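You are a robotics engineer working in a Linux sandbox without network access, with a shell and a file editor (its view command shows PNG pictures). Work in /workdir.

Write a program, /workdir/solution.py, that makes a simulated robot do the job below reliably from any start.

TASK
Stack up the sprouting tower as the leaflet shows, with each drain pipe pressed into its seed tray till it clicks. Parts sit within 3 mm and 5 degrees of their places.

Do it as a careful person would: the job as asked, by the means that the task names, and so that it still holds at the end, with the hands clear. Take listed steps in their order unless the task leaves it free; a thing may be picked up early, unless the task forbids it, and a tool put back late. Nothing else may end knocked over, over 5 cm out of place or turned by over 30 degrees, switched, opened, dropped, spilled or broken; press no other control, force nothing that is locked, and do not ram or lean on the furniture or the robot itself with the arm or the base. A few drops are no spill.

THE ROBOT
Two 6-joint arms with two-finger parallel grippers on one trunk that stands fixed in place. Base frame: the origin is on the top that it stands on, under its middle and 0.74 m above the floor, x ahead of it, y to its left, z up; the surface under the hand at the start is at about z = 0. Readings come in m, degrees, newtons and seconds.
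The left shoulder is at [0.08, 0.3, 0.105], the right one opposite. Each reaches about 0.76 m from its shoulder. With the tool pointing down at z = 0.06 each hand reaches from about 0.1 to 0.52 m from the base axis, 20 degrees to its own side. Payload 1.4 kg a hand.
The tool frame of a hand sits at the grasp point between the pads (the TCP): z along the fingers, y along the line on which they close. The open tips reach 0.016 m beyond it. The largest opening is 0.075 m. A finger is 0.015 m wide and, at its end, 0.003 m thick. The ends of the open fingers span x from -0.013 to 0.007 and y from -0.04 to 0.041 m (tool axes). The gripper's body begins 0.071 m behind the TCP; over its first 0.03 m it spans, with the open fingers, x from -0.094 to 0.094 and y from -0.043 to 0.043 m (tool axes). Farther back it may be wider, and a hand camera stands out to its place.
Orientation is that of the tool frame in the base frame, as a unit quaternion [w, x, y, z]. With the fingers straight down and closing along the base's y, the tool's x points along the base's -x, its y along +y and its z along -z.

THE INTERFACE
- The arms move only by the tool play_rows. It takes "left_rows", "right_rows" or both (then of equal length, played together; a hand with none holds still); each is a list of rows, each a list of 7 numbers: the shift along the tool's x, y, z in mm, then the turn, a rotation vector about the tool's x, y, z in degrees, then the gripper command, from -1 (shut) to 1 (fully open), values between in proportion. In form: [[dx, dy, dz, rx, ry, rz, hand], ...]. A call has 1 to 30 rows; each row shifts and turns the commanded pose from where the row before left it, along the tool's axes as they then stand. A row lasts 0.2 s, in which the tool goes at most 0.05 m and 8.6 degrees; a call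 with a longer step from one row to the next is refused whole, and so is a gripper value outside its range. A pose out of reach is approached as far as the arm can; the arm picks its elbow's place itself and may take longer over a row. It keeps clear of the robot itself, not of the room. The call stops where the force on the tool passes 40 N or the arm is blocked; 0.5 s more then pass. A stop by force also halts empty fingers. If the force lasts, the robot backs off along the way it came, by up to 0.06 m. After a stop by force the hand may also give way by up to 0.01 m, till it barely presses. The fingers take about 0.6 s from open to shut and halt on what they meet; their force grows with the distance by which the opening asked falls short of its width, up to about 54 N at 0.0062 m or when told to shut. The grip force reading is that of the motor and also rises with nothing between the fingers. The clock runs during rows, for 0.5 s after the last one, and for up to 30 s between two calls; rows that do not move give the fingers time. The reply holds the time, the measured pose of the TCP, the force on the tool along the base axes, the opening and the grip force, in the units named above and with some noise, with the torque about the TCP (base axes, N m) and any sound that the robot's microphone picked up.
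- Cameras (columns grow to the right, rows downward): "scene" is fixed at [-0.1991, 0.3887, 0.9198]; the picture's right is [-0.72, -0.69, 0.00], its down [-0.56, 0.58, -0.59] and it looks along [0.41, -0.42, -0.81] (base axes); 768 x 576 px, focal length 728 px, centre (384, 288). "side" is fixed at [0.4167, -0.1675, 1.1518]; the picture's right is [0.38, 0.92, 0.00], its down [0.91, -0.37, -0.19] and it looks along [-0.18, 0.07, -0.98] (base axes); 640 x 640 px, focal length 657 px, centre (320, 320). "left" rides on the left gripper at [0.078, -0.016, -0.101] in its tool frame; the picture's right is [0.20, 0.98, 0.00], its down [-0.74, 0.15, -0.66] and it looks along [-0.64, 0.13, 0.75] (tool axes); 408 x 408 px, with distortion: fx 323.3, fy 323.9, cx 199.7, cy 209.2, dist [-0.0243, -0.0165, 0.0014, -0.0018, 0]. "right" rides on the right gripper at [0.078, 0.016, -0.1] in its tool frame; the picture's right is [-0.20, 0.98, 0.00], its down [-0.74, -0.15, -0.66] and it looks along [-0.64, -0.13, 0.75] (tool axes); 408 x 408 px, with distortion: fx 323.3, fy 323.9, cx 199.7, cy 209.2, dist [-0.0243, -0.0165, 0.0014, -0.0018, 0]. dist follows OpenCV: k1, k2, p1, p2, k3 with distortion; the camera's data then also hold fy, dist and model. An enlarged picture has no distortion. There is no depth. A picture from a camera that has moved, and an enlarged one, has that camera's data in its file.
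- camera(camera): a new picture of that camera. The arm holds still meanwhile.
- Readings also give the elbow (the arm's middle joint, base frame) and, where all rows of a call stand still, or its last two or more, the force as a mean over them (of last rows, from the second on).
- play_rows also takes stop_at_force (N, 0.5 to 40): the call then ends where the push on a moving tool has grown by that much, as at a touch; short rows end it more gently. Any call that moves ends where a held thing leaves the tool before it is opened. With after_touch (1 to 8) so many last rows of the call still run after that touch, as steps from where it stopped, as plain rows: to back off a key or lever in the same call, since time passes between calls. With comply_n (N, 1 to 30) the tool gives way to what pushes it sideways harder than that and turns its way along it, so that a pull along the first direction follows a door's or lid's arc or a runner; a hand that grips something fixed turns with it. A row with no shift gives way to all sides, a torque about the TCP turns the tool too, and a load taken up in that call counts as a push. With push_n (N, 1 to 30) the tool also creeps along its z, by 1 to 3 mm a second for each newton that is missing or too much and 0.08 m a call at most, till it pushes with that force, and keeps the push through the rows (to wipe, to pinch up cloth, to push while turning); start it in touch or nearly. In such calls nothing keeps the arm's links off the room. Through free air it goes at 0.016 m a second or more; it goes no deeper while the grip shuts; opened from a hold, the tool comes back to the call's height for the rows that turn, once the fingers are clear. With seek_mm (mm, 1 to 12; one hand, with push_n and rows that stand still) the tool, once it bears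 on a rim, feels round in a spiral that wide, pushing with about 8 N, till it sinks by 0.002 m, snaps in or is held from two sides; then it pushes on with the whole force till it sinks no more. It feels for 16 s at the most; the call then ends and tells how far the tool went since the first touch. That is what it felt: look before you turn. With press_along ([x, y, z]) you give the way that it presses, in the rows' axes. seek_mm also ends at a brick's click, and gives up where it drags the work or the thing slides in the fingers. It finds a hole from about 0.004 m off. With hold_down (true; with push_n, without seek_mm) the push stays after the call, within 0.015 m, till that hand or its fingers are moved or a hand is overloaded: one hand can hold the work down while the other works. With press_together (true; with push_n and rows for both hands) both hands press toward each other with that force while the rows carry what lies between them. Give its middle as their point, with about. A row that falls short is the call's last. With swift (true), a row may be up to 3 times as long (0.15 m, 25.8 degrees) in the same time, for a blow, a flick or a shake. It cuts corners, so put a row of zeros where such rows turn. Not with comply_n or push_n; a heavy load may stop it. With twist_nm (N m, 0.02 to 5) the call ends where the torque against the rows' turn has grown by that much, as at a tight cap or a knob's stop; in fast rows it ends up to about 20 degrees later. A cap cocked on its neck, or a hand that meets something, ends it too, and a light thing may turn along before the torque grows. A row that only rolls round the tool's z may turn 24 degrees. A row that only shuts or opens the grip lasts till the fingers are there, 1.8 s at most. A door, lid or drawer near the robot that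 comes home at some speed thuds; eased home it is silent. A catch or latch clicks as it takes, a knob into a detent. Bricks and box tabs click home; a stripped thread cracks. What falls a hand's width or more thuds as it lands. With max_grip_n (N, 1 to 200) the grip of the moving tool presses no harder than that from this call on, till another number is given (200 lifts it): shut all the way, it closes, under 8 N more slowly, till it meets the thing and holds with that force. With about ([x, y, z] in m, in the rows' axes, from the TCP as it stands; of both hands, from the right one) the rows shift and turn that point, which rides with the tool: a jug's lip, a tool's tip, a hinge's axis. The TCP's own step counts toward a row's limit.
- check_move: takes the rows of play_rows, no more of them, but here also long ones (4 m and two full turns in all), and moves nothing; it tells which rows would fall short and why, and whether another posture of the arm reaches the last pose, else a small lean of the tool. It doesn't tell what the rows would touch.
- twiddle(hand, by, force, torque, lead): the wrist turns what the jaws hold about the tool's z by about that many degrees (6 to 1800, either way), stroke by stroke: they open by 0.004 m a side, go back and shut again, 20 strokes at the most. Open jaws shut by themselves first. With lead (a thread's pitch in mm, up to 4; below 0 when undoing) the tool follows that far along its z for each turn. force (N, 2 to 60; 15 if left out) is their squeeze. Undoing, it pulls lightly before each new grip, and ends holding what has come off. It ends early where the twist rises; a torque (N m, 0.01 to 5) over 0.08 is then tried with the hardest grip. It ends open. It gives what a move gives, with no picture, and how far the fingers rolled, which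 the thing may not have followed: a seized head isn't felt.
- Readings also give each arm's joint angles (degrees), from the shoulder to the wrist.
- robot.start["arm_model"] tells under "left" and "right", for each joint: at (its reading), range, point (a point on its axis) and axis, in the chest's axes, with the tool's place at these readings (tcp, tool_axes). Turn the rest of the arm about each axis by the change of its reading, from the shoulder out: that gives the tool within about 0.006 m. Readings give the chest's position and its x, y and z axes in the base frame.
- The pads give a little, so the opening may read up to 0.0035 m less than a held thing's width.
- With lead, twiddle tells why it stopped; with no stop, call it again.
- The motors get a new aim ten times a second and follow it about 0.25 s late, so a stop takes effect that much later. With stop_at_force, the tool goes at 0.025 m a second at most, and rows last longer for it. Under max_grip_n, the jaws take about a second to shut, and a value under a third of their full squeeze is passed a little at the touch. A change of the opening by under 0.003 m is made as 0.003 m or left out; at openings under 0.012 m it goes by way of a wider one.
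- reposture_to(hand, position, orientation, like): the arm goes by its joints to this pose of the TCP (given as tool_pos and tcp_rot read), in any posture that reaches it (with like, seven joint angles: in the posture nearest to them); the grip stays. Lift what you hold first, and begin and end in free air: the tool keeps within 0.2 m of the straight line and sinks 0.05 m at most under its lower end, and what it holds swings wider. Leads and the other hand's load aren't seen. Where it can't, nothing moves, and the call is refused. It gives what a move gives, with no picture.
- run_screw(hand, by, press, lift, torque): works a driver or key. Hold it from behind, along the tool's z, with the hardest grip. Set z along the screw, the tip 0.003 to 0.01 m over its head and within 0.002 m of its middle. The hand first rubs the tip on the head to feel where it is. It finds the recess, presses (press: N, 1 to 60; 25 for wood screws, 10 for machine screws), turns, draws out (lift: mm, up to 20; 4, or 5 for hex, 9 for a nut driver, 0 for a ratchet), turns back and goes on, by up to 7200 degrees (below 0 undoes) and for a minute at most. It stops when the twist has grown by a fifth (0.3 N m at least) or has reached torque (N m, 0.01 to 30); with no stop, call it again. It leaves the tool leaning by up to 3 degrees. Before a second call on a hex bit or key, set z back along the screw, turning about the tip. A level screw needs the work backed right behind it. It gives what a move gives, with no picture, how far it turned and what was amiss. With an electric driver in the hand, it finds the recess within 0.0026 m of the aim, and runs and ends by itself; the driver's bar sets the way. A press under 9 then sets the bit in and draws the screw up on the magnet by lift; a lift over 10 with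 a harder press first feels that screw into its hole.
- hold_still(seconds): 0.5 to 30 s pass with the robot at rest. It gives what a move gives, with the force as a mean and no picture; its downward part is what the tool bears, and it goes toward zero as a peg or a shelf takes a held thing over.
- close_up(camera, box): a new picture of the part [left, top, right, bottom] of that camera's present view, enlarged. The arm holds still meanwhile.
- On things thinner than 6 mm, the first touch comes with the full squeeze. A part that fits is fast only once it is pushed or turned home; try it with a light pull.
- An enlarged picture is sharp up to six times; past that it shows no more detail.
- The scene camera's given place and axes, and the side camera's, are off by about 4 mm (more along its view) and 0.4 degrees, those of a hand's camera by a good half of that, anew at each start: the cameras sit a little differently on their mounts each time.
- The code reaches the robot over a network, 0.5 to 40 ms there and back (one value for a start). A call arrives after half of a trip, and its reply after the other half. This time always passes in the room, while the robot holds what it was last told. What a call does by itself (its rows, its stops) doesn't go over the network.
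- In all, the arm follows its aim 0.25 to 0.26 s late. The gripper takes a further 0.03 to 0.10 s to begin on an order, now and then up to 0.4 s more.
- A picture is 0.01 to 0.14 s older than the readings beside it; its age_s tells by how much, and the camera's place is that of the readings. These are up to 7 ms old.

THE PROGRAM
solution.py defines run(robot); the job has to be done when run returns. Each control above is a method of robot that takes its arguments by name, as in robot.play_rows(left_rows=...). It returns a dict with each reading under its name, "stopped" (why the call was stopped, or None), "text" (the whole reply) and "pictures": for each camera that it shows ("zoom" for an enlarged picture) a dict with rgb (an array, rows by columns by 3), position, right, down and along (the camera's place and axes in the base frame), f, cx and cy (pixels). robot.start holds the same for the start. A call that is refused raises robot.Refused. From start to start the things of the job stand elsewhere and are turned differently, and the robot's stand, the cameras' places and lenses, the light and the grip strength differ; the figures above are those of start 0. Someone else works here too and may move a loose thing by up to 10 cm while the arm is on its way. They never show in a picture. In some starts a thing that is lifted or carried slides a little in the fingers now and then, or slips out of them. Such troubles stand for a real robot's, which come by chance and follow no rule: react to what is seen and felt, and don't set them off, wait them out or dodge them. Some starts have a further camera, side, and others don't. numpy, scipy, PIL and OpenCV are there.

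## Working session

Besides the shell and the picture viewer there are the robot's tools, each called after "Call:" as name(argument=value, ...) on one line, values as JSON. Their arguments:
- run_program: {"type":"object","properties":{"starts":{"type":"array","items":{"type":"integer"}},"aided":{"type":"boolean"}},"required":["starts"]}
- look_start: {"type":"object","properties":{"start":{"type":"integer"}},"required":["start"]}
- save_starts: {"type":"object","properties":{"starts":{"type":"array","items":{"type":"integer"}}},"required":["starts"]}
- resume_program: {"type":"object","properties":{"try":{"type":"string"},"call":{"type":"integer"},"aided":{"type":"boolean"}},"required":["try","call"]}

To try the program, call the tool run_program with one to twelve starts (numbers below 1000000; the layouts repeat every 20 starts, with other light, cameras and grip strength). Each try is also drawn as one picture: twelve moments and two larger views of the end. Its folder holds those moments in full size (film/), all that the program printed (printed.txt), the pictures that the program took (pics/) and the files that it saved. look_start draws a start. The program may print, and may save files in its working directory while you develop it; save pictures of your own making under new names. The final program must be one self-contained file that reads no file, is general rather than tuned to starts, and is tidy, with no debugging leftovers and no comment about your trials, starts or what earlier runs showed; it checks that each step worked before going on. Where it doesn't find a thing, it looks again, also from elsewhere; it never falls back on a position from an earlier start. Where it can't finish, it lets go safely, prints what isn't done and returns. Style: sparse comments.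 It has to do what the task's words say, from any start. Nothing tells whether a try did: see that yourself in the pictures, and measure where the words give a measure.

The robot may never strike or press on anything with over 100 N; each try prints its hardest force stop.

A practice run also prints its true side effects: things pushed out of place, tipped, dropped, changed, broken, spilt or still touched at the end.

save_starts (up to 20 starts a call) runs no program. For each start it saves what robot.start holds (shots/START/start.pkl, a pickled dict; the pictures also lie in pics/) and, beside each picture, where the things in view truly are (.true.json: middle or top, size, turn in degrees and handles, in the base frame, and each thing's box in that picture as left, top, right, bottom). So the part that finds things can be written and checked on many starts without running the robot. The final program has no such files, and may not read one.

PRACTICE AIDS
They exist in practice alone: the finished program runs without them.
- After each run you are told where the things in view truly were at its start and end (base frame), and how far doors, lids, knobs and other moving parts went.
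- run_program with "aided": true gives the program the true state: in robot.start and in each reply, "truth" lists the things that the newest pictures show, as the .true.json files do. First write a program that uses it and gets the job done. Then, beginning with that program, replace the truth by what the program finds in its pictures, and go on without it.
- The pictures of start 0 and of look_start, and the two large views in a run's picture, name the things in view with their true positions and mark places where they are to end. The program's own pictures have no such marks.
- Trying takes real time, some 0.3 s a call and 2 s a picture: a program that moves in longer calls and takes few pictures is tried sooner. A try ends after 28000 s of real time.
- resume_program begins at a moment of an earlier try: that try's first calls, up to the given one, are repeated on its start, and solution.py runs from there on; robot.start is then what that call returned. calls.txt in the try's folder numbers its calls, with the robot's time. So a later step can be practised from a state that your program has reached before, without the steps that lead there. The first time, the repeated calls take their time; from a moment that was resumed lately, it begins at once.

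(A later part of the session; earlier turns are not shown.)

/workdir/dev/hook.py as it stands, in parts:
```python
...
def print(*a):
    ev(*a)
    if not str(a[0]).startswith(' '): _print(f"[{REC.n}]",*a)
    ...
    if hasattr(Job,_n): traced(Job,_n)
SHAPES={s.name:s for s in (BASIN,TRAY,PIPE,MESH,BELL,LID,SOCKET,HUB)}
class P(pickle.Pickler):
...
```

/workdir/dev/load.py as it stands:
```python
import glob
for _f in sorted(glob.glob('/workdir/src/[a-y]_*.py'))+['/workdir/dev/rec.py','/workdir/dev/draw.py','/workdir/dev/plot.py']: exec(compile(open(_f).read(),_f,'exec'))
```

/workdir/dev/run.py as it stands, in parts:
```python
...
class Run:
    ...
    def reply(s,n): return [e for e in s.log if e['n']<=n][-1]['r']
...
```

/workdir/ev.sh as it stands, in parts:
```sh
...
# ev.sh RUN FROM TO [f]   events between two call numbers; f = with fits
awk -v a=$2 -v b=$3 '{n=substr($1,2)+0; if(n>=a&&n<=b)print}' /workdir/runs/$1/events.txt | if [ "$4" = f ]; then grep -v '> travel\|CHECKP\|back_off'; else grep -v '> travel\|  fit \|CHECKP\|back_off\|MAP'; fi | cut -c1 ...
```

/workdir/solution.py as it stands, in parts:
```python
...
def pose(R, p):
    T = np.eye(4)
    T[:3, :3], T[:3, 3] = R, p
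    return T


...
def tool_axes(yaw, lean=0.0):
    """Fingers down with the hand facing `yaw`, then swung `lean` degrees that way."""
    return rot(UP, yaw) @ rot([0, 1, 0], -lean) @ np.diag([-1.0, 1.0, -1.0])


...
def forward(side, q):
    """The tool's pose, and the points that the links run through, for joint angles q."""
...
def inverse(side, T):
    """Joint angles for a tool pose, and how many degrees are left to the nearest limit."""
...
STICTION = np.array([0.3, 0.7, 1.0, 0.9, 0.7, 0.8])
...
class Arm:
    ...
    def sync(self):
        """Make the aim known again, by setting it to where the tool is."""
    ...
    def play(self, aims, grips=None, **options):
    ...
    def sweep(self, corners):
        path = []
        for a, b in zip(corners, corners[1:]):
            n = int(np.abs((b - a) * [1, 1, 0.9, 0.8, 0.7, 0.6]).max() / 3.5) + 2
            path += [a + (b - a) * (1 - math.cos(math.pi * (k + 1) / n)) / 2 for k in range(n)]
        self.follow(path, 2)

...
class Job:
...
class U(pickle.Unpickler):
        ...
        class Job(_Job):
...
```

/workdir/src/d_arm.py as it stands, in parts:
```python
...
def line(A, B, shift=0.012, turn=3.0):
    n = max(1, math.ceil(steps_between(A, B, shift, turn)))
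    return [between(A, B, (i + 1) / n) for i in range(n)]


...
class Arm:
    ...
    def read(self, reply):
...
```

Call:
run_program(starts=[20,21,26,24], aided=true)

```text
start 20: the program ran to its end; ended at 1144 s after 1035 calls; force stops 0; side effects: none; picture: runs/014_start20/film.png
truly, at the start (base frame, m): sprouter basin middle [0.261, -0.133, 0.023], turned -29.0 degrees; seed tray middle [0.245, 0.259, 0.031], turned 52.0 degrees; seed mesh middle [0.387, -0.303, 0.017], turned -90.0 degrees; siphon bell middle [0.191, 0.123, 0.022], turned -147.0 degrees; seed tray middle [0.452, 0.25, 0.029], turned 93.0 degrees; seed mesh middle [0.382, -0.492, 0.017], turned -115.0 degrees; siphon bell middle [0.214, 0.073, 0.022], turned -138.0 degrees; seed tray middle [0.387, 0.043, 0.032], turned -90.0 degrees; seed mesh middle [0.172, -0.484, 0.016], turned -130.0 degrees; siphon bell middle [0.434, 0.133, 0.022], turned 91.0 degrees; sprouter lid middle [0.243, -0.303, 0.024], turned -90.0 degrees; drain pipe middle [0.21, 0.029, 0.015], turned -40.0 degrees; drain pipe middle [0.356, 0.153, 0.015], turned -44.0 degrees; drain pipe middle [0.306, 0.014, 0.015], turned -38.0 degrees; sprouting tower mesh board middle [0.315, -0.375, 0.004], turned -90.0 degrees; sprouting tower tray board middle [0.315, 0.115, 0.009], turned -90.0 degrees
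truly, at the end (base frame, m): sprouter basin middle [0.261, -0.133, 0.023], turned -29.0 degrees; seed tray middle [0.261, -0.131, 0.102], turned 14.0 degrees; seed mesh middle [0.262, -0.132, 0.059], turned -49.0 degrees; siphon bell middle [0.262, -0.131, 0.104], turned -177.0 degrees; seed tray middle [0.26, -0.13, 0.142], turned 31.0 degrees; seed mesh middle [0.26, -0.132, 0.139], turned -46.0 degrees; siphon bell middle [0.261, -0.132, 0.064], turned -167.0 degrees; seed tray middle [0.261, -0.132, 0.062], turned -89.0 degrees; seed mesh middle [0.262, -0.131, 0.099], turned -21.0 degrees; siphon bell middle [0.26, -0.131, 0.144], turned 40.0 degrees; sprouter lid middle [0.259, -0.129, 0.174], turned -19.0 degrees; drain pipe middle [0.261, -0.132, 0.059], turned 169.0 degrees; drain pipe middle [0.261, -0.131, 0.099], turned -42.0 degrees; drain pipe middle [0.26, -0.13, 0.139], turned -11.0 degrees; label feeder middle [0.276, 0.54, 0.038], turned -90.0 degrees; pepper relish jar middle [0.047, 0.535, 0.022], turned -99.0 degrees
[207] the pipe did not go down to its seat; trying again
[619] the bell did not go down to its seat; trying again
[917] the bell is not where it was; trying again
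[925] the bell has gone from its place; trying again
cpu 77

start 21: the program ran to its end; ended at 1182 s after 1136 calls; force stops 0; side effects: none; picture: runs/014_start21/film.png
truly, at the start (base frame, m): sprouter basin middle [0.286, -0.124, 0.023], turned -90.0 degrees; seed tray middle [0.248, 0.21, 0.031], turned -18.0 degrees; seed mesh middle [0.411, -0.3, 0.017], turned -90.0 degrees; siphon bell middle [0.281, 0.089, 0.022], turned -176.0 degrees; seed tray middle [0.496, 0.255, 0.029], turned -10.0 degrees; seed mesh middle [0.39, -0.453, 0.017], turned -174.0 degrees; siphon bell middle [0.202, 0.085, 0.013], turned 79.0 degrees; seed tray middle [0.437, 0.043, 0.032], turned -90.0 degrees; seed mesh middle [0.224, -0.516, 0.016], turned 57.0 degrees; siphon bell middle [0.272, -0.009, 0.022], turned 148.0 degrees; sprouter lid middle [0.223, -0.294, 0.024], turned -54.0 degrees; drain pipe middle [0.35, 0.031, 0.015], turned 156.0 degrees; drain pipe middle [0.287, 0.052, 0.015], turned 149.0 degrees; drain pipe middle [0.32, -0.001, 0.022], turned -90.0 degrees; sprouting tower mesh board middle [0.339, -0.372, 0.004], turned -90.0 degrees; sprouting tower tray board middle [0.365, 0.115, 0.009], turned -90.0 degrees
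truly, at the end (base frame, m): sprouter basin middle [0.286, -0.124, 0.023], turned -90.0 degrees; seed tray middle [0.286, -0.124, 0.102], turned -60.0 degrees; seed mesh middle [0.284, -0.125, 0.059], turned -51.0 degrees; siphon bell middle [0.287, -0.124, 0.104], turned 160.0 degrees; seed tray middle [0.285, -0.122, 0.142], turned -21.0 degrees; seed mesh middle [0.287, -0.125, 0.099], turned -104.0 degrees; siphon bell middle [0.285, -0.121, 0.144], turned 140.0 degrees; seed tray middle [0.285, -0.124, 0.062], turned -111.0 degrees; seed mesh middle [0.285, -0.121, 0.139], turned 158.0 degrees; siphon bell middle [0.285, -0.125, 0.064], turned 178.0 degrees; sprouter lid middle [0.285, -0.122, 0.174], turned 16.0 degrees; drain pipe middle [0.285, -0.122, 0.139], turned 20.0 degrees; drain pipe middle [0.286, -0.124, 0.099], turned 92.0 degrees; drain pipe middle [0.285, -0.124, 0.059], turned -127.0 degrees; pepper relish jar middle [0.097, 0.535, 0.022], turned -99.0 degrees; berry jam jar middle [0.179, 0.535, 0.022], turned -81.0 degrees
[314] the tray did not go down to its seat; trying again
[376] the tray did not go down to its seat; trying again
[414] the tray does not sit right; trying again
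[681] the tray is not where it was; trying again
[971] the bell did not go down to its seat; trying again
[1053] the bell did not go down to its seat; trying again
cpu 82

start 26: the program ran to its end; ended at 905 s after 814 calls; force stops 0; side effects: none; picture: runs/014_start26/film.png
truly, at the start (base frame, m): sprouter basin middle [0.295, -0.127, 0.023], turned -82.0 degrees; seed tray middle [0.299, 0.228, 0.032], turned -111.0 degrees; seed mesh middle [0.437, -0.303, 0.017], turned -90.0 degrees; siphon bell middle [0.239, 0.092, 0.022], turned -157.0 degrees; seed tray middle [0.496, 0.225, 0.029], turned 162.0 degrees; seed mesh middle [0.477, -0.459, 0.017], turned 145.0 degrees; siphon bell middle [0.26, 0.043, 0.022], turned -90.0 degrees; seed tray middle [0.437, 0.043, 0.032], turned -90.0 degrees; seed mesh middle [0.278, -0.513, 0.017], turned -47.0 degrees; siphon bell middle [0.26, -0.001, 0.022], turned -90.0 degrees; sprouter lid middle [0.283, -0.344, 0.024], turned -106.0 degrees; drain pipe middle [0.32, 0.087, 0.022], turned -90.0 degrees; drain pipe middle [0.32, 0.043, 0.022], turned -90.0 degrees; drain pipe middle [0.351, -0.009, 0.015], turned -32.0 degrees; sprouting tower mesh board middle [0.365, -0.375, 0.004], turned -90.0 degrees; sprouting tower tray board middle [0.365, 0.115, 0.009], turned -90.0 degrees
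truly, at the end (base frame, m): sprouter basin middle [0.295, -0.127, 0.023], turned -82.0 degrees; seed tray middle [0.294, -0.126, 0.062], turned -139.0 degrees; seed mesh middle [0.294, -0.127, 0.059], turned -50.0 degrees; siphon bell middle [0.292, -0.127, 0.144], turned 173.0 degrees; seed tray middle [0.292, -0.127, 0.142], turned 124.0 degrees; seed mesh middle [0.291, -0.127, 0.139], turned -156.0 degrees; siphon bell middle [0.294, -0.127, 0.104], turned -110.0 degrees; seed tray middle [0.293, -0.127, 0.102], turned -92.0 degrees; seed mesh middle [0.294, -0.127, 0.099], turned 33.0 degrees; siphon bell middle [0.294, -0.126, 0.064], turned -110.0 degrees; sprouter lid middle [0.292, -0.126, 0.174], turned -56.0 degrees; drain pipe middle [0.294, -0.126, 0.059], turned -152.0 degrees; drain pipe middle [0.293, -0.127, 0.099], turned -108.0 degrees; drain pipe middle [0.292, -0.127, 0.139], turned -138.0 degrees; berry jam jar middle [0.179, 0.535, 0.022], turned -81.0 degrees; sprouting tower mesh board middle [0.365, -0.375, 0.004], turned -90.0 degrees
[48] the tray has gone from its place; trying again
[538] the pipe has gone from its place; trying again
[554] the pipe lies otherwise than thought; trying again
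[567] the pipe lies otherwise than thought; trying again
cpu 68

start 24: the program ran to its end; ended at 1053 s after 1025 calls; force stops 0; side effects: none; picture: runs/014_start24/film.png
truly, at the start (base frame, m): sprouter basin middle [0.318, -0.132, 0.023], turned -29.0 degrees; seed tray middle [0.306, 0.222, 0.032], turned -174.0 degrees; seed mesh middle [0.397, -0.296, 0.017], turned -88.0 degrees; siphon bell middle [0.26, 0.087, 0.022], turned -90.0 degrees; seed tray middle [0.49, 0.214, 0.03], turned -62.0 degrees; seed mesh middle [0.423, -0.475, 0.017], turned -58.0 degrees; siphon bell middle [0.26, 0.043, 0.022], turned -90.0 degrees; seed tray middle [0.437, 0.043, 0.032], turned -90.0 degrees; seed mesh middle [0.248, -0.514, 0.016], turned 83.0 degrees; siphon bell middle [0.26, -0.001, 0.022], turned -90.0 degrees; sprouter lid middle [0.236, -0.324, 0.024], turned -162.0 degrees; drain pipe middle [0.222, 0.051, 0.01], turned 151.0 degrees; drain pipe middle [0.335, 0.133, 0.015], turned 131.0 degrees; drain pipe middle [0.32, -0.001, 0.022], turned -90.0 degrees; sprouting tower mesh board middle [0.327, -0.37, 0.004], turned -88.0 degrees; sprouting tower tray board middle [0.365, 0.115, 0.009], turned -90.0 degrees
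truly, at the end (base frame, m): sprouter basin middle [0.319, -0.132, 0.023], turned -29.0 degrees; seed tray middle [0.318, -0.132, 0.102], turned 153.0 degrees; seed mesh middle [0.321, -0.133, 0.059], turned -57.0 degrees; siphon bell middle [0.318, -0.133, 0.144], turned -130.0 degrees; seed tray middle [0.318, -0.134, 0.142], turned -111.0 degrees; seed mesh middle [0.318, -0.133, 0.139], turned -4.0 degrees; siphon bell middle [0.319, -0.133, 0.104], turned -119.0 degrees; seed tray middle [0.32, -0.133, 0.062], turned -120.0 degrees; seed mesh middle [0.32, -0.132, 0.099], turned 163.0 degrees; siphon bell middle [0.32, -0.133, 0.064], turned -118.0 degrees; sprouter lid middle [0.318, -0.133, 0.174], turned -162.0 degrees; drain pipe middle [0.318, -0.134, 0.139], turned 41.0 degrees; drain pipe middle [0.318, -0.132, 0.099], turned 126.0 degrees; drain pipe middle [0.32, -0.133, 0.059], turned -87.0 degrees; sprouting tower mesh board middle [0.327, -0.37, 0.004], turned -88.0 degrees
[328] the tray did not go down to its seat; trying again
[385] the tray did not go down to its seat; trying again
[427] the tray did not go down to its seat; trying again
[689] the bell did not go down to its seat; trying again
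cpu 67
```

```bash
cd /workdir && cat > dev/pl.sh <<'E'
#!/bin/sh
# pl.sh RUN [from to]: placements in one line each
awk -v a=${2:-0} -v b=${3:-99999} '{n=substr($1,2)+0; if(n>=a&&n<=b)print}' /workdir/runs/$1/events.txt | grep 'look \|press\|inspect \|> place\|TRUE\|trying' | grep -v 'fit \|CHECKP\|TRUE .*@' | sed 's/^\[\([0-9]*\) [0-9]*s\] */\1 /' | tr '\n' ';' | sed 's/[0-9]* look //g; s/[0-9]* press/P/g; s/ False//g; s/\([0-9]*\) > place/\n\1/g; s/  */ /g' | cut -c1-${W:-700}; echo
E
chmod +x dev/pl.sh; dev/pl.sh 014_start20
```

```text
76 right [ 0.285 -0.18 0.087];77 TRUE tray(1,4,110/1);79 TRUE tray(1,3,109/1);2.7 46.9 1.5;84 TRUE tray(0,-1,85/0);1.0 23.1 0.3;87 TRUE tray(-2,-3,69/1);3.6 7.2 1.0;90 TRUE tray(-1,-1,76/1);91 TRUE tray(-1,-1,73/0);92 TRUE tray(0,-2,73/0);93 TRUE tray(1,-2,73/0);94 TRUE tray(0,-1,74/0);1.3 11.3 0.4;97 TRUE tray(-1,0,74/1);0.2 11.5 0.6;100 TRUE tray(1,-1,63/0);1.2 0.5 0.0;1.2 0.3 0.1;106 TRUE tray(1,-1,66/1);107 TRUE tray(0,0,63/0);108 TRUE tray(0,-1,63/0);109 TRUE tray(-1,0,64/1);0.5 1.1 0.3;112 TRUE tray(-1,0,62/0);114 inspect tray 0.74 0.8 -0.6 0.3;
169 right [ 0.258 -0.132 0.078];172 TRUE pipe(-3,1,122/1);2.4 64.0 1.5;175 TRUE pipe(2,4,80/2);3.8 21.9 1.3;178 TRUE pipe(0,2,71/1);1.3 12.2 0.4;181 TRUE pipe(0,2,69/0);182 TRUE pipe(0,1,69/0);183 TRUE pipe(-1,1,69/0);0.8 10.8 0.8;184 TRUE pipe(1,2,65/2);2.1 6.6 0.6;187 TRUE pipe(-2,0,67/1);1.5 8.7 0.2;190 TRUE pipe(0,1,70/2);191 TRUE pipe(0,1,69/2);0.3 10.7 0.5;194 TRUE pipe(0,2,65/2);1.5 6.2 0.7;197 TRUE pipe(-2,0,69/1);2.0 10.4 0.6;200 TRUE pipe(-2,1,69/1);201 TRUE pipe(-1,2,69/1);202 TRUE pipe(-1,1,70/1);0.8 11.5 0.1;205 TRUE pipe(0,2,64/2);1.2 5.8 0.6;207 the pipe did not go down to its seat; trying again;208 TRUE pipe(0,1,137/2);
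210 right [ 0.257 -0.131 0.077];211 TRUE pipe(1,1,122/2);1.2 63.8 1.6;214 TRUE pipe(0,4,79/1);3.8 20.1 0.7;217 TRUE pipe(0,0,70/1);0.8 11.2 0.5;220 TRUE pipe(-1,0,61/1);0.3 2.3 0.6;223 TRUE pipe(-1,0,60/1);P 4 [-0.4 -1.1 -1.7];P 8 [-0.7 -1.2 -2.1];225 TRUE pipe(-1,0,59/1);P 12 [-0.7 -1.7 -2.5];P 16 [-1.1 -1.1 -3.6] True;228 TRUE pipe(-1,0,59/0);231 inspect pipe 0.71 0.5 0.6 0.1;
247 right [ 0.257 -0.131 0.073];248 TRUE mesh(-2,1,121/1);1.3 62.1 1.1;250 TRUE mesh(-3,0,110/0);2.4 51.5 0.2;252 TRUE mesh(0,0,97/1);1.3 38.4 0.3;254 TRUE mesh(0,0,98/1);255 TRUE mesh(-1,-1,98/1);256 TRUE mesh(0,-1,98/1);1.4 39.3 0.2;258 TRUE mesh(-1,0,98/1);259 TRUE mesh(-1,1,98/1);260 TRUE mesh(-2,1,98/1);1.2 39.6 0.5;261 TRUE mesh(-1,0,98/1);0.6 39.5 0.2;263 TRUE mesh(0,0,86/1);1.4 26.7 0.6;265 TRUE mesh(-1,-1,86/0);266 TRUE mesh(-1,0,86/0);0.8 26.5 0.5;268 TRUE mesh(-1,1,74/0);0.6 14.0 0.1;270 TRUE mesh(-2,1,60/0);1.1 0.5 0.3;272 TRUE mesh(-1,0,61/1);0.5 2.0 0.6;274 TRUE mesh(-1,0,59/0);276 inspect mesh 0.87 0.7 -0.6 0.3;
296 right [ 0.256 -0.131 0.088];297 TRUE bell(-3,3,128/1);299 TRUE bell(-3,2,128/1);2.8 64.6 0.6;300 TRUE bell(1,0,101/1);1.5 36.5 1.1;303 TRUE bell(1,0,89/1);1.4 24.0 0.7;306 TRUE bell(0,0,89/1);0.5 24.2 0.6;309 TRUE bell(0,1,83/0);0.6 18.1 0.1;312 TRUE bell(0,1,79/1);313 TRUE mesh(0,0,59/0) bell(0,1,81/0);314 TRUE bell(0,2,81/0);315 TRUE bell(-1,1,81/0);316 TRUE bell(0,1,81/0);317 TRUE bell(1,1,81/0);318 TRUE bell(1,2,81/0);0.9 16.2 0.2;320 TRUE bell(1,1,81/0);321 TRUE bell(0,-1,81/1);322 TRUE bell(0,0,81/1);323 TRUE bell(0,0,81/0);325 TRUE bell(1,0,81/0);0.8 16.1 0.4;327 TRUE bell(1,1,81/0);328 TRUE bell(-1,0,81/1);329 TRUE bell(0,1,81/0);0.7 16.3 0.1;332 TRUE mesh(0,1,59/0) bell(0,1,70/1
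360 right [ 0.217 -0.096 0.132];361 TRUE tray(-5,-2,140/0);363 TRUE tray(-5,-3,140/0);364 TRUE tray(-5,-3,139/0);5.7 36.7 0.7;368 TRUE tray(-2,-5,117/2);6.8 14.6 1.8;371 TRUE tray(-2,-3,116/0);3.9 13.6 0.5;374 TRUE tray(-2,-2,111/1);375 TRUE tray(-2,-1,117/1);376 TRUE tray(-1,1,112/1);377 TRUE tray(-1,0,117/1);378 TRUE tray(-1,0,115/0);380 TRUE tray(-1,0,114/0);0.2 12.7 0.6;381 TRUE tray(0,0,102/0);2.1 -0.2 0.2;384 TRUE tray(0,2,107/1) tray(-1,1,62/0) pipe(-1,1,59/0);385 TRUE tray(-1,2,105/1) mesh(1,1,59/0) bell(0,1,64/0) tray(0,1,62/0) pipe(0,1,59/0);386 TRUE tray(-1,2,103/0);387 TRUE tray(-1,2,104/1);388 TRUE tray(-1,2,105/1);0.8 2.7 0.9;390 TRUE tray(-1,2,102/0);392 inspect tray 0.65 2.1 
445 right [ 0.261 -0.132 0.124];447 TRUE pipe(2,0,163/2);3.7 65.4 1.9;450 TRUE pipe(2,3,116/1);1.7 18.0 0.5;453 TRUE pipe(3,3,108/1);2.4 9.8 0.3;456 TRUE pipe(1,2,108/1);457 TRUE pipe(0,2,109/0);459 TRUE pipe(2,4,109/1);460 TRUE pipe(0,3,109/1);461 TRUE pipe(0,2,109/1);0.3 10.5 0.6;463 TRUE tray(0,2,102/0) pipe(0,2,101/1);0.5 2.7 0.3;466 TRUE pipe(-1,2,100/1);P 4 [-0.6 -0.9 -2.1];P 8 [-0.9 -0.8 -2.4];468 TRUE pipe(0,2,99/1);P 12 [-0.7 -1. -3.7] True;470 TRUE pipe(0,2,99/0);473 inspect pipe 0.73 0.4 0.6 0.2;
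494 right [ 0.258 -0.131 0.112];496 TRUE mesh(-2,1,158/2);1.4 59.5 2.0;498 TRUE mesh(-1,-1,150/1);3.1 51.6 0.5;500 TRUE mesh(0,1,136/0);2.7 39.4 2.2;502 TRUE mesh(1,3,133/2);503 TRUE mesh(0,3,136/2);504 TRUE mesh(1,3,136/2);1.7 37.8 2.3;506 TRUE mesh(0,2,141/1);507 TRUE mesh(0,1,138/0);1.3 39.8 0.8;510 TRUE mesh(0,2,138/0);0.6 39.6 0.5;512 TRUE mesh(-1,3,126/1);1.2 26.4 0.6;514 TRUE mesh(-1,2,128/1);515 TRUE mesh(0,4,126/1);516 TRUE mesh(0,2,126/1);517 TRUE mesh(-1,2,126/1);0.6 27.0 0.8;519 TRUE mesh(-2,2,111/0);1.6 12.1 0.5;521 TRUE mesh(-1,3,114/1);522 TRUE mesh(-1,2,114/1);523 TRUE mesh(-1,2,112/0);524 TRUE mesh(-1,3,112/0);525 TRUE mesh(-1,3,113/0);0.7 13.5 0.1;526 TRUE tray(-1,2,102/0) 
554 right [ 0.257 -0.131 0.126];555 TRUE bell(-5,3,165/2);4.7 60.4 1.9;558 TRUE bell(-4,0,138/0);3.4 33.2 0.4;561 TRUE bell(-2,0,127/1);1.6 22.1 0.9;564 TRUE bell(-1,1,131/0);565 TRUE bell(1,0,129/0);1.8 24.4 0.4;568 TRUE bell(-2,-1,131/0);569 TRUE bell(-3,-1,129/1);570 TRUE bell(0,0,129/0);1.1 24.3 0.2;573 TRUE bell(0,1,130/0);0.7 24.8 0.3;576 TRUE bell(1,2,121/0);1.2 15.8 0.1;579 TRUE bell(0,2,121/0);580 TRUE bell(-2,0,120/1);581 TRUE bell(-1,2,120/0);0.6 15.6 0.2;584 TRUE bell(0,2,119/1);0.6 14.6 1.1;587 TRUE bell(-2,1,128/0);1.5 23.6 0.3;590 TRUE bell(-1,1,129/0);591 TRUE bell(0,1,129/0);0.5 24.5 0.5;595 TRUE bell(1,3,121/0);1.7 16.3 0.1;598 TRUE bell(-1,1,121/1);599 TRUE bell(-1,1,118/1
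622 right [ 0.258 -0.131 0.126];623 TRUE bell(1,6,166/1);2.0 61.5 1.0;626 TRUE bell(1,7,138/2);3.6 33.1 1.6;629 TRUE bell(1,6,131/0);3.1 26.6 0.5;632 TRUE bell(1,4,130/1);633 TRUE bell(1,4,129/1);1.2 24.4 0.7;636 TRUE bell(2,4,130/1);637 TRUE bell(3,4,130/1);638 TRUE bell(2,2,130/1);1.7 24.7 1.0;642 TRUE bell(2,3,130/1);643 TRUE bell(3,4,130/1);645 TRUE bell(2,4,130/1);0.7 25.0 0.5;648 TRUE bell(2,3,121/0);0.4 16.5 0.2;651 TRUE bell(2,4,119/1);0.7 14.5 1.5;654 TRUE bell(1,2,131/0);1.3 25.7 0.2;657 TRUE bell(1,2,130/0);659 TRUE bell(2,3,130/0);0.5 24.8 0.3;660 TRUE bell(2,4,121/0);1.2 16.3 0.2;663 TRUE bell(2,3,121/0);664 TRUE bell(1,3,121/0);0.4 16.0 0.4;668 TRUE bell(2,4,120/1);1.2 15.1 1.3
740 right [ 0.216 -0.094 0.168];741 TRUE tray(-5,1,176/4);743 TRUE tray(-6,0,175/4);5.1 32.7 4.4;748 TRUE tray(-3,-1,161/1);4.9 19.0 1.0;751 TRUE tray(-3,-1,156/1);4.9 13.6 0.4;754 TRUE tray(-1,1,154/1);756 TRUE tray(-1,2,154/1);760 TRUE tray(-1,2,154/0);1.1 11.9 0.4;761 TRUE tray(1,4,155/0);762 TRUE tray(-1,2,154/1);763 TRUE tray(0,3,155/0);764 TRUE tray(1,4,155/0);765 TRUE tray(0,4,154/1);767 TRUE tray(0,4,153/1);1.2 10.9 0.6;768 TRUE tray(-1,3,156/1);769 TRUE tray(0,3,155/0);0.3 12.2 0.3;772 TRUE tray(-1,3,146/0);0.5 2.8 0.4;775 TRUE tray(-1,3,142/0);777 inspect tray 0.65 1.3 -0.5 0.2;
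826 right [ 0.264 -0.126 0.159];829 TRUE pipe(6,9,203/7);9.2 64.8 5.5;832 TRUE pipe(4,5,158/2);4.4 19.7 1.3;835 TRUE pipe(3,6,148/1);3.8 9.5 0.1;838 TRUE pipe(1,5,150/1);839 TRUE pipe(-1,3,149/0);840 TRUE pipe(3,5,149/1);841 TRUE pipe(1,4,149/1);842 TRUE pipe(-1,2,149/1);844 TRUE pipe(-1,1,149/1);1.9 10.1 1.3;845 TRUE pipe(1,3,149/1);846 TRUE pipe(0,4,150/1);847 TRUE pipe(-1,3,150/1);848 TRUE pipe(1,5,150/1);849 TRUE pipe(-1,4,150/1);0.8 11.5 0.5;852 TRUE pipe(0,4,144/2);1.1 5.8 1.0;855 TRUE pipe(0,4,149/1);0.3 10.0 0.1;858 TRUE pipe(-1,4,140/1);0.4 1.4 0.7;P 4 [-0.5 0.2 -0.9];P 8 [-0.8 0.1 -1.2];863 TRUE pipe(-1,3,139/1);P 12 [-0.9 -0.2 -2.5] True;865 TRUE pipe(-1,3,139/0);868 inspect pipe 
886 right [ 0.259 -0.131 0.155];887 TRUE mesh(-5,3,198/0);4.1 59.4 0.8;889 TRUE mesh(-5,4,187/1);3.8 47.9 0.2;891 TRUE mesh(-2,4,178/0);0.8 39.1 0.4;893 TRUE mesh(-2,3,166/0);0.6 26.8 0.4;895 TRUE mesh(-2,4,154/0);1.1 15.0 0.2;897 TRUE mesh(-2,4,153/0);898 TRUE mesh(-1,3,153/0);0.3 13.2 0.3;900 TRUE mesh(-2,3,141/0);0.5 2.0 0.2;902 TRUE mesh(-2,3,139/0);904 inspect mesh 0.83 0.8 -0.6 0.2;917 the bell is not where it was; trying again;925 the bell has gone from its place; trying again;
949 left [ 0.256 -0.126 0.162];950 TRUE bell(-3,-2,201/1);3.8 55.7 1.6;953 TRUE bell(-3,2,178/0);1.2 33.1 0.3;956 TRUE bell(-1,2,170/0);0.4 25.5 0.8;959 TRUE bell(-2,1,162/1);1.1 16.9 0.6;963 TRUE bell(-2,2,162/1);964 TRUE bell(-1,2,162/1);0.6 16.5 0.8;969 TRUE mesh(-1,2,139/0) bell(-1,1,151/0);1.1 6.0 0.6;973 TRUE bell(-1,1,151/1);974 TRUE mesh(-1,1,139/0) bell(-1,0,152/1);0.9 6.4 0.8;0.4 7.1 0.5;980 TRUE bell(-1,2,144/0);983 inspect bell 0.61 0.8 -0.4 0.6;
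1003 right [ 0.257 -0.129 0.192];1004 TRUE lid(-6,6,205/1);1006 TRUE lid(-6,6,206/1);1010 TRUE lid(-6,7,206/1);5.5 32.3 0.7;1011 TRUE lid(-7,5,190/1);1013 TRUE lid(-6,5,190/1);5.6 16.7 0.9;1014 TRUE lid(-3,4,184/1);2.5 10.8 0.7;1017 TRUE lid(-3,4,186/0);1018 TRUE lid(-1,2,186/1);1.0 12.0 0.6;1021 TRUE lid(-2,4,175/0);1.0 0.3 0.5;1024 TRUE lid(-2,4,176/0);1025 TRUE lid(-2,3,176/0);1026 TRUE lid(-2,3,176/1);0.4 1.3 0.5;1029 TRUE lid(-2,4,174/0);1031 inspect lid 0.85 0.2 0.3 0.2;
```

```bash
cd /workdir && python3 dev/t34.py 014_start20 right 831 860; python3 dev/t34.py 014_start20 right 310 332;  python3 dev/t34.py 014_start20 right 368 390
```

```text
Traceback (most recent call last):
  File "/workdir/dev/t34.py", line 22, in <module>
    if __name__=='__main__': table(sys.argv[1],sys.argv[2],int(sys.argv[3]),int(sys.argv[4]))
                             ~~~~~^^^^^^^^^^^^^^^^^^^^^^^^^^^^^^^^^^^^^^^^^^^^^^^^^^^^^^^^^^^
  File "/workdir/dev/t34.py", line 16, in table
    R=Run(name);A=aims(R,side);last=None
  File "<string>", line 17, in __init__
  File "<string>", line 9, in persistent_load
KeyError: 'stack'
Traceback (most recent call last):
  File "/workdir/dev/t34.py", line 22, in <module>
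    if __name__=='__main__': table(sys.argv[1],sys.argv[2],int(sys.argv[3]),int(sys.argv[4]))
                             ~~~~~^^^^^^^^^^^^^^^^^^^^^^^^^^^^^^^^^^^^^^^^^^^^^^^^^^^^^^^^^^^
  File "/workdir/dev/t34.py", line 16, in table
    R=Run(name);A=aims(R,side);last=None
  File "<string>", line 17, in __init__
  File "<string>", line 9, in persistent_load
KeyError: 'stack'
Traceback (most recent call last):
  File "/workdir/dev/t34.py", line 22, in <module>
    if __name__=='__main__': table(sys.argv[1],sys.argv[2],int(sys.argv[3]),int(sys.argv[4]))
                             ~~~~~^^^^^^^^^^^^^^^^^^^^^^^^^^^^^^^^^^^^^^^^^^^^^^^^^^^^^^^^^^^
  File "/workdir/dev/t34.py", line 16, in table
    R=Run(name);A=aims(R,side);last=None
  File "<string>", line 17, in __init__
  File "<string>", line 9, in persistent_load
KeyError: 'stack'
```

```bash
cd /workdir && sed -i 's/(BASIN,TRAY,PIPE,MESH,BELL,LID,SOCKET,HUB)}/(BASIN,TRAY,PIPE,MESH,BELL,LID,SOCKET,HUB,*STACKS)}/' dev/run.py dev/hook.py && python3 dev/t34.py 014_start20 right 831 860; python3 dev/t34.py 014_start20 right 310 332;  python3 dev/t34.py 014_start20 right 368 390
```

```text
832  9 dq -0.80  0.90  9.60 -5.70  1.00  1.10 | lead -0.47  1.35  0.29 -0.56  0.89  0.45 | dp  -1.1  -2.7 -45.2 [-1.0, 1.6, 2.3]
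835  5 dq  0.00  0.20  2.10 -1.70  0.50  0.00 | lead -0.49  1.20  0.34 -0.59  1.03  0.41 | dp  -0.9   1.4  -9.9 [-0.8, 1.2, 2.2]
838  1 dq  0.10 -0.70  0.00  0.40 -0.30  0.00 | lead -0.19 -0.50 -0.70  1.65 -0.66 -0.25 | dp  -1.7  -2.0   3.0 [2.9, 2.2, 0.9]
839  1 dq  0.20  0.40  0.00  0.60  0.00 -0.40 | lead -0.29  1.28 -0.70  1.21  0.18 -0.99 | dp  -2.2  -0.5  -1.9 [-0.8, -0.5, -1.0]
840  1 dq  0.00  0.00  0.00 -1.00 -0.40 -0.10 | lead -0.09  0.33 -0.70 -0.82 -0.58 -0.09 | dp   3.8   1.8  -0.1 [-0.2, -1.8, -1.2]
841  1 dq  0.00  0.00  0.00  0.60  0.30  0.30 | lead -0.09 -0.81 -0.70  1.42  0.98  0.66 | dp  -2.4  -0.9   0.3 [2.0, 0.2, -1.2]
842  1 dq  0.10  0.00  0.00  0.60 -0.30 -0.10 | lead -0.19  0.27 -0.70  0.92 -0.53 -0.11 | dp  -1.2  -1.9  -0.3 [-0.6, -0.8, -1.0]
845  1 dq -0.10 -0.20  0.00 -0.50  0.30  0.00 | lead  0.01 -0.84 -0.70 -1.17  1.07 -0.21 | dp   0.8   1.7   0.9 [1.1, 1.1, -1.1]
846  1 dq -0.20 -0.10  0.00  0.10  0.10 -0.10 | lead  0.11  0.35 -0.70  1.16  0.13 -1.23 | dp  -0.1  -0.7   0.4 [-0.1, 0.7, -0.4]
847  1 dq  0.10  0.00  0.00  0.10  0.20  0.10 | lead -0.19  0.25 -0.70 -0.14  1.08  0.80 | dp  -0.9   0.0   0.1 [-0.2, 0.2, -0.8]
848  1 dq -0.10  0.00  0.00 -0.70  0.00  0.00 | lead  0.01  0.25 -0.70 -0.68  0.24 -0.21 | dp   2.5   1.8   0.1 [0.4, 0.3, -0.3]
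849  1 dq  0.20  0.00  0.00  0.60  0.00 -0.40 | lead -0.29  0.25 -0.70  1.13  0.24 -0.91 | dp  -2.4  -1.1   0.1 [-0.1, -1.2, -0.6]
852 10 dq -0.20 -1.30  2.60 -2.60 -0.20  0.50 | lead -0.10 -0.24  0.86 -1.05 -0.57  0.63 | dp   1.2  -0.7  -6.2 [2.7, 3.5, 5.9]
855  5 dq -0.10  1.20 -2.10  2.10  0.00  0.30 | lead -0.01  1.01 -1.84  1.11 -0.62  0.41 | dp   0.2  -0.6   4.2 [-5.2, -3.0, -4.8]
858  9 dq  0.10 -0.90  2.80 -2.40  0.40 -0.20 | lead -0.12 -0.34  0.07 -0.62  0.77 -1.01 | dp  -1.3   0.8  -8.4 [3.3, 3.7, 4.1]
312  1 dq  0.10  1.00  0.00 -0.20 -0.10  0.60 | lead -0.03  0.99 -0.20 -0.95 -0.05  0.68 | dp   0.8   0.1  -3.9 [-2.0, -1.0, -0.2]
313  1 dq -0.20 -0.50  0.00  0.00 -0.10 -0.10 | lead  0.27 -1.04 -0.20 -0.05 -0.97 -1.51 | dp   0.4  -0.4   1.9 [1.8, 1.8, -1.0]
314  1 dq  0.10  0.00  0.00  0.00  0.10 -0.80 | lead -0.03  0.05 -0.20 -0.05 -0.27 -1.27 | dp  -0.2   0.8   0.1 [0.9, 1.8, 0.4]
315  1 dq  0.00  0.00  0.00  0.20  0.00  0.30 | lead  0.07  0.05 -0.20  0.84 -0.17  0.70 | dp  -1.0  -0.6  -0.2 [-0.6, -0.6, -1.0]
316  1 dq  0.00  0.00  0.00 -0.20  0.00  0.30 | lead  0.07  0.05 -0.20 -0.92 -0.17  0.82 | dp   0.7   0.4   0.3 [0.1, 1.0, 1.0]
319  1 dq  0.00  0.00  0.00 -0.20 -0.10  0.10 | lead  0.07  0.05 -0.20  1.22 -1.02 -0.39 | dp   0.8   0.3   0.0 [0.6, -0.3, 0.6]
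320  1 dq  0.20  0.00  0.00  0.20  0.00  0.00 | lead -0.13  0.05 -0.20  1.18 -0.19 -0.29 | dp  -0.6   0.1  -0.2 [0.2, 0.6, -0.4]
321  1 dq  0.00  0.00  0.00  0.40 -0.40 -0.50 | lead  0.07  0.05 -0.20  0.95 -0.86 -1.09 | dp  -1.2  -1.8   0.0 [1.3, -0.5, -1.1]
322  1 dq  0.00  0.00  0.00 -0.10  0.00 -0.40 | lead  0.07  0.05 -0.20 -1.10 -0.15 -0.94 | dp   0.2   0.7   0.2 [0.4, -0.3, 0.3]
323  1 dq -0.10  0.00  0.00 -0.10  0.00  0.40 | lead  0.17  0.05 -0.20 -1.08 -0.15  0.75 | dp   0.4  -0.1  -0.2 [-0.4, -0.5, -0.5]
326  1 dq  0.10  0.00  0.00 -0.20  0.10  0.50 | lead -0.03  0.05 -0.20 -0.97  0.80  0.51 | dp   1.0   0.5   0.1 [0.0, 0.0, 0.8]
327  1 dq  0.00  0.00  0.00  0.10  0.30 -0.20 | lead  0.07  0.05 -0.20  1.07  0.68 -1.21 | dp  -1.4   0.6   0.0 [1.1, 0.5, -0.3]
328  1 dq -0.10  0.00  0.10  0.30 -0.20 -0.40 | lead  0.17  0.05 -0.30 -0.28 -0.96 -0.90 | dp  -0.4  -1.6  -0.2 [1.0, 1.3, 1.3]
329  1 dq -0.10  0.00  0.00 -0.40  0.40  0.30 | lead  0.17  0.05 -0.20 -0.97  0.53  0.58 | dp   1.1   1.4   0.1 [0.4, -0.5, 0.4]
332 10 dq -0.10  0.60  2.00 -2.30  0.10  0.30 | lead -0.34  0.72  1.02 -1.12  0.64  0.48 | dp  -0.2  -0.4 -11.2 [0.0, 0.4, 3.9]
368  6 dq -0.60  1.60  3.60 -2.90 -0.10  0.30 | lead  0.17  1.13  0.03 -1.57 -1.04  0.55 | dp   3.0  -1.1 -23.9 [0.1, 0.5, 1.6]
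371  5 dq  0.50 -1.90  2.10 -2.40 -0.10 -0.20 | lead  0.40 -0.23  0.42 -1.80 -0.95 -0.91 | dp  -1.5   2.1  -0.7 [3.2, 1.5, 2.9]
374  2 dq  0.00  1.40  0.00 -0.10  0.20  0.00 | lead  0.03  0.64 -0.56 -1.84  0.67 -0.20 | dp   0.3   1.4  -5.1 [0.9, -2.0, -1.3]
375  1 dq  0.00 -1.50  0.00 -0.50  0.10 -0.60 | lead  0.03 -0.38 -0.56 -1.78 -0.26 -0.75 | dp   0.0   0.8   7.0 [2.1, 0.2, -1.1]
376  2 dq  0.10  1.30  0.00 -0.20  0.00  0.00 | lead -0.07  0.61 -0.56 -1.77 -0.16  0.97 | dp   0.8   1.8  -4.9 [-0.4, -0.7, 0.7]
377  1 dq -0.10 -1.20  0.00  0.00  0.00  0.60 | lead  0.13 -0.34 -0.56 -0.20 -0.16  0.84 | dp  -0.1  -1.4   5.0 [0.3, 1.4, -0.1]
378  2 dq -0.10  0.60  0.00  0.00  0.00 -0.10 | lead  0.13  0.99 -0.56 -0.20 -0.16 -0.88 | dp   0.7   0.2  -2.6 [-1.0, -0.8, -1.4]
381 11 dq  0.30  0.50  2.60 -2.60 -0.40 -0.10 | lead  0.44  0.69  0.33 -1.26 -1.03 -0.73 | dp   0.4   0.8 -13.2 [2.0, -0.6, 3.5]
384  1 dq -0.10 -1.20  0.00  0.00  0.70  0.40 | lead  0.13 -0.17 -0.56 -0.20  0.52  0.76 | dp  -1.2   0.3   5.2 [0.5, 2.0, -0.3]
385  1 dq -0.40  0.50  0.00  0.00  0.40  0.10 | lead  0.43  1.17 -0.56 -0.20  0.28 -0.13 | dp   0.5   0.0  -2.0 [-1.8, -1.1, -1.5]
386  1 dq  0.00  0.40  0.00  0.00  0.00  0.00 | lead  0.03  0.89 -0.56 -0.20  0.58 -0.03 | dp   0.0   0.1  -1.8 [-1.2, 0.1, 0.5]
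387  1 dq  0.10 -0.40  0.00  0.00  0.00  0.00 | lead -0.07 -0.45 -0.56 -0.20  0.71 -0.03 | dp  -0.2   0.2   1.5 [1.8, 2.2, 0.1]
390  1 dq  0.00 -0.20  0.00  0.00  0.00  0.00 | lead -0.07 -0.25 -0.56 -0.20  0.71 -0.03 | dp  -0.1  -0.3   0.8 [0.6, 1.2, -1.1]
```

```bash
cd /workdir && cat > dev/p6.py <<'E'

import pickle
def run(robot):
    job=Job(robot);arm=job.right;arm.sync();out=[]
    q0=inverse('right',pose(tool_axes(38,14),[0.27,-0.13,0.13]))[0]
    arm.sweep([arm.q,q0])
    def go(tag,qs):
        arm.play([forward('right',q)[0] for q in qs]);out.append((tag,qs[-1],arm.q,inverse('right',arm.T)[0],arm.T,arm.reply['right_ft_force'],arm.reply['right_elbow']))
    a=q0.copy()
    for d,n in ((1,26),(-1,46),(1,46)):
        for k in range(n):
            a=a+0.1*d;go('stair',[a])
    rng=np.random.default_rng(0)
    for half,n,hi,lo in ((1,24,2.0,0.6),(2,12,1.6,0.6),(1,12,1.8,0.8),(1,28,3.0,0.8)):
        for k in range(14):
            c=q0+rng.uniform(-0.6,0.6,6)
            qs=[c+(-1)**i*STICTION*m for i,m in enumerate(np.linspace(hi,lo,n)) for _ in range(half)]
            go(f'd{half}_{n}',qs+[c])
    for k in range(8): go('still',[c])
    pickle.dump(out,open('out.pkl','wb'))
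E
cat src/*.py dev/p6.py > solution.py
```

```text
(no output)
```

Call:
run_program(starts=[20,21], aided=true)

```text
start 20: the program ran to its end; ended at 510 s after 212 calls; force stops 0; side effects: none; picture: runs/015_start20/film.png
truly, at the start (base frame, m): sprouter basin middle [0.261, -0.133, 0.023], turned -29.0 degrees; seed tray middle [0.245, 0.259, 0.031], turned 52.0 degrees; seed mesh middle [0.387, -0.303, 0.017], turned -90.0 degrees; siphon bell middle [0.191, 0.123, 0.022], turned -147.0 degrees; seed tray middle [0.452, 0.25, 0.029], turned 93.0 degrees; seed mesh middle [0.382, -0.492, 0.017], turned -115.0 degrees; siphon bell middle [0.214, 0.073, 0.022], turned -138.0 degrees; seed tray middle [0.387, 0.043, 0.032], turned -90.0 degrees; seed mesh middle [0.172, -0.484, 0.016], turned -130.0 degrees; siphon bell middle [0.434, 0.133, 0.022], turned 91.0 degrees; sprouter lid middle [0.243, -0.303, 0.024], turned -90.0 degrees; drain pipe middle [0.21, 0.029, 0.015], turned -40.0 degrees; drain pipe middle [0.356, 0.153, 0.015], turned -44.0 degrees; drain pipe middle [0.306, 0.014, 0.015], turned -38.0 degrees; sprouting tower mesh board middle [0.315, -0.375, 0.004], turned -90.0 degrees; sprouting tower tray board middle [0.315, 0.115, 0.009], turned -90.0 degrees
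truly, at the end (base frame, m): sprouter basin middle [0.261, -0.133, 0.023], turned -29.0 degrees; seed tray middle [0.245, 0.259, 0.031], turned 52.0 degrees; seed mesh middle [0.387, -0.303, 0.017], turned -90.0 degrees; siphon bell middle [0.191, 0.123, 0.022], turned -147.0 degrees; seed tray middle [0.452, 0.25, 0.029], turned 93.0 degrees; seed mesh middle [0.382, -0.492, 0.017], turned -115.0 degrees; siphon bell middle [0.214, 0.073, 0.022], turned -138.0 degrees; seed tray middle [0.387, 0.043, 0.032], turned -90.0 degrees; seed mesh middle [0.172, -0.484, 0.016], turned -130.0 degrees; siphon bell middle [0.434, 0.133, 0.022], turned 91.0 degrees; sprouter lid middle [0.243, -0.303, 0.024], turned -90.0 degrees; drain pipe middle [0.21, 0.029, 0.015], turned -40.0 degrees; drain pipe middle [0.356, 0.153, 0.015], turned -44.0 degrees; drain pipe middle [0.306, 0.014, 0.015], turned -38.0 degrees; sprouting tower tray board middle [0.315, 0.115, 0.009], turned -90.0 degrees; sprouting tower mesh board middle [0.315, -0.375, 0.004], turned -90.0 degrees

start 21: the program ran to its end; ended at 500 s after 212 calls; force stops 0; side effects: none; picture: runs/015_start21/film.png
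truly, at the start (base frame, m): sprouter basin middle [0.286, -0.124, 0.023], turned -90.0 degrees; seed tray middle [0.248, 0.21, 0.031], turned -18.0 degrees; seed mesh middle [0.411, -0.3, 0.017], turned -90.0 degrees; siphon bell middle [0.281, 0.089, 0.022], turned -176.0 degrees; seed tray middle [0.496, 0.255, 0.029], turned -10.0 degrees; seed mesh middle [0.39, -0.453, 0.017], turned -174.0 degrees; siphon bell middle [0.202, 0.085, 0.013], turned 79.0 degrees; seed tray middle [0.437, 0.043, 0.032], turned -90.0 degrees; seed mesh middle [0.224, -0.516, 0.016], turned 57.0 degrees; siphon bell middle [0.272, -0.009, 0.022], turned 148.0 degrees; sprouter lid middle [0.223, -0.294, 0.024], turned -54.0 degrees; drain pipe middle [0.35, 0.031, 0.015], turned 156.0 degrees; drain pipe middle [0.287, 0.052, 0.015], turned 149.0 degrees; drain pipe middle [0.32, -0.001, 0.022], turned -90.0 degrees; sprouting tower mesh board middle [0.339, -0.372, 0.004], turned -90.0 degrees; sprouting tower tray board middle [0.365, 0.115, 0.009], turned -90.0 degrees
truly, at the end (base frame, m): sprouter basin middle [0.286, -0.124, 0.023], turned -90.0 degrees; seed tray middle [0.248, 0.21, 0.031], turned -18.0 degrees; seed mesh middle [0.411, -0.3, 0.017], turned -90.0 degrees; siphon bell middle [0.281, 0.089, 0.022], turned -176.0 degrees; seed tray middle [0.496, 0.255, 0.029], turned -10.0 degrees; seed mesh middle [0.39, -0.453, 0.017], turned -174.0 degrees; siphon bell middle [0.202, 0.085, 0.013], turned 79.0 degrees; seed tray middle [0.437, 0.043, 0.032], turned -90.0 degrees; seed mesh middle [0.224, -0.516, 0.016], turned 57.0 degrees; siphon bell middle [0.272, -0.009, 0.022], turned 148.0 degrees; sprouter lid middle [0.223, -0.294, 0.024], turned -54.0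 degrees; drain pipe middle [0.35, 0.031, 0.015], turned 156.0 degrees; drain pipe middle [0.287, 0.052, 0.015], turned 149.0 degrees; drain pipe middle [0.32, -0.001, 0.022], turned -90.0 degrees; sprouting tower tray board middle [0.365, 0.115, 0.009], turned -90.0 degrees; label feeder middle [0.326, 0.54, 0.038], turned -90.0 degrees
```

```bash
cd /workdir && cat dev/plot.py | head -20; cat > dev/t43.py <<'E'
exec(open('/workdir/dev/run.py').read())
np.set_printoptions(precision=3,suppress=True,linewidth=170)
im=np.full((900,1200,3),255,np.uint8)
for r,run in enumerate(('015_start20','015_start21')):
    O=pickle.load(open(f'runs/{run}/out.pkl','rb'))
    for tag in dict.fromkeys(o[0] for o in O):
        S=[o for o in O if o[0]==tag];A=np.array([o[1] for o in S]);Q=np.array([o[2] for o in S]);I=np.array([o[3] for o in S])
        if tag=='stair':
            print('read-inverse',(Q-I).mean(0),(Q-I).std(0))
            for j in range(6):
                x=(A[:,j]-A[0,j])*70+200+400*(j%3);y=-(A[:,j]-I[:,j])*130+225+450*(j//3)
                cv2.polylines(im,[np.c_[x,y].astype(np.int32)],False,((255,0,0),(0,0,255))[r],1,cv2.LINE_AA)
                cv2.line(im,(400*(j%3),225+450*(j//3)),(400*(j%3)+400,225+450*(j//3)),(0,0,0))
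        else:
            P=np.array([o[4][:3,3]-forward('right',o[1])[0][:3,3] for o in S])*1e3
            print(tag,'mean',(A-I).mean(0),'sd',(A-I).std(0),'pos sd',P.std(0),'read sd' if tag=='still' else '',Q.std(0) if tag=='still' else '')
cv2.imwrite('/tmp/m.png',im)
E
python3 dev/t43.py
```

```text
import numpy as np,cv2
def plots(panels,out,cols=6,w=250,h=200):
    rows=(len(panels)+cols-1)//cols
    M=np.full((rows*h,cols*w,3),255,np.uint8)
    C=[(200,0,0),(0,0,220),(0,150,0),(150,0,150),(0,140,200),(0,0,0)]
    for i,(title,series,*lim) in enumerate(panels):
        X=np.concatenate([np.asarray(s[0],float) for s in series]);Y=np.concatenate([np.asarray(s[1],float) for s in series])
        x0,x1,y0,y1=lim[0] if lim else (X.min(),X.max()+1e-9,Y.min(),Y.max()+1e-9)
        ox,oy=(i%cols)*w,(i//cols)*h
        f=lambda x,y:(int(ox+8+(x-x0)/(x1-x0)*(w-16)),int(oy+h-8-(y-y0)/(y1-y0)*(h-36)))
        cv2.rectangle(M,(ox,oy),(ox+w-1,oy+h-1),(180,180,180))
        if y0<0<y1: cv2.line(M,f(x0,0),f(x1,0),(210,210,210))
        if x0<0<x1: cv2.line(M,f(0,y0),f(0,y1),(210,210,210))
        for k,s in enumerate(series):
            pts=[f(x,y) for x,y in zip(s[0],s[1])]
            if len(s)<3: cv2.polylines(M,[np.array(pts)],False,C[k%6],1,cv2.LINE_AA)
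            for p in pts: cv2.circle(M,p,2 if len(s)>2 else 1,C[k%6],-1)
        cv2.putText(M,title,(ox+4,oy+12),0,0.4,(0,0,0));cv2.putText(M,f'x {x0:.3g}..{x1:.3g} y {y0:.3g}..{y1:.3g}',(ox+4,oy+24),0,0.35,(0,0,0))
    cv2.imwrite(out,M)
read-inverse [-0.003  0.003  0.009 -0.011  0.007  0.002] [0.045 0.055 0.061 0.06  0.056 0.065]
d1_24 mean [-0.078  0.097 -0.244 -0.223  0.044  0.114] sd [0.17  0.176 0.268 0.151 0.112 0.103] pos sd [0.709 1.082 1.032]  
d2_12 mean [ 0.047  0.063 -0.211 -0.263  0.095 -0.166] sd [0.128 0.229 0.238 0.257 0.084 0.182] pos sd [0.902 0.864 1.066]  
d1_12 mean [ 0.189  0.103 -0.178 -0.318  0.109 -0.058] sd [0.157 0.115 0.171 0.18  0.097 0.16 ] pos sd [0.806 0.655 0.944]  
d1_28 mean [ 0.241  0.066 -0.168 -0.392  0.138 -0.132] sd [0.129 0.15  0.278 0.171 0.073 0.139] pos sd [0.714 0.821 1.078]  
still mean [ 0.334  0.023 -0.518 -0.196  0.187 -0.258] sd [0.007 0.012 0.027 0.015 0.002 0.007] pos sd [0.043 0.048 0.071] read sd [0. 0. 0. 0. 0. 0.]
read-inverse [ 0.005 -0.003  0.015 -0.01  -0.006 -0.017] [0.041 0.052 0.054 0.054 0.055 0.054]
d1_24 mean [-0.081  0.077 -0.119 -0.164  0.143  0.079] sd [0.139 0.18  0.167 0.146 0.122 0.108] pos sd [0.799 0.478 0.828]  
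d2_12 mean [-0.036  0.029 -0.132 -0.233  0.134 -0.012] sd [0.107 0.129 0.184 0.211 0.081 0.13 ] pos sd [0.609 0.733 1.001]  
d1_12 mean [ 0.151  0.051 -0.148 -0.261  0.082 -0.126] sd [0.133 0.21  0.142 0.152 0.107 0.13 ] pos sd [0.62  0.691 0.951]  
d1_28 mean [ 0.256  0.068 -0.198 -0.344  0.173 -0.109] sd [0.119 0.15  0.183 0.157 0.091 0.112] pos sd [0.608 0.539 1.221]  
still mean [ 0.457 -0.1   -0.024 -0.566  0.178 -0.215] sd [0.    0.004 0.013 0.007 0.009 0.07 ] pos sd [0.048 0.    0.043] read sd [0.    0.    0.043 0.    0.    0.   ]
```

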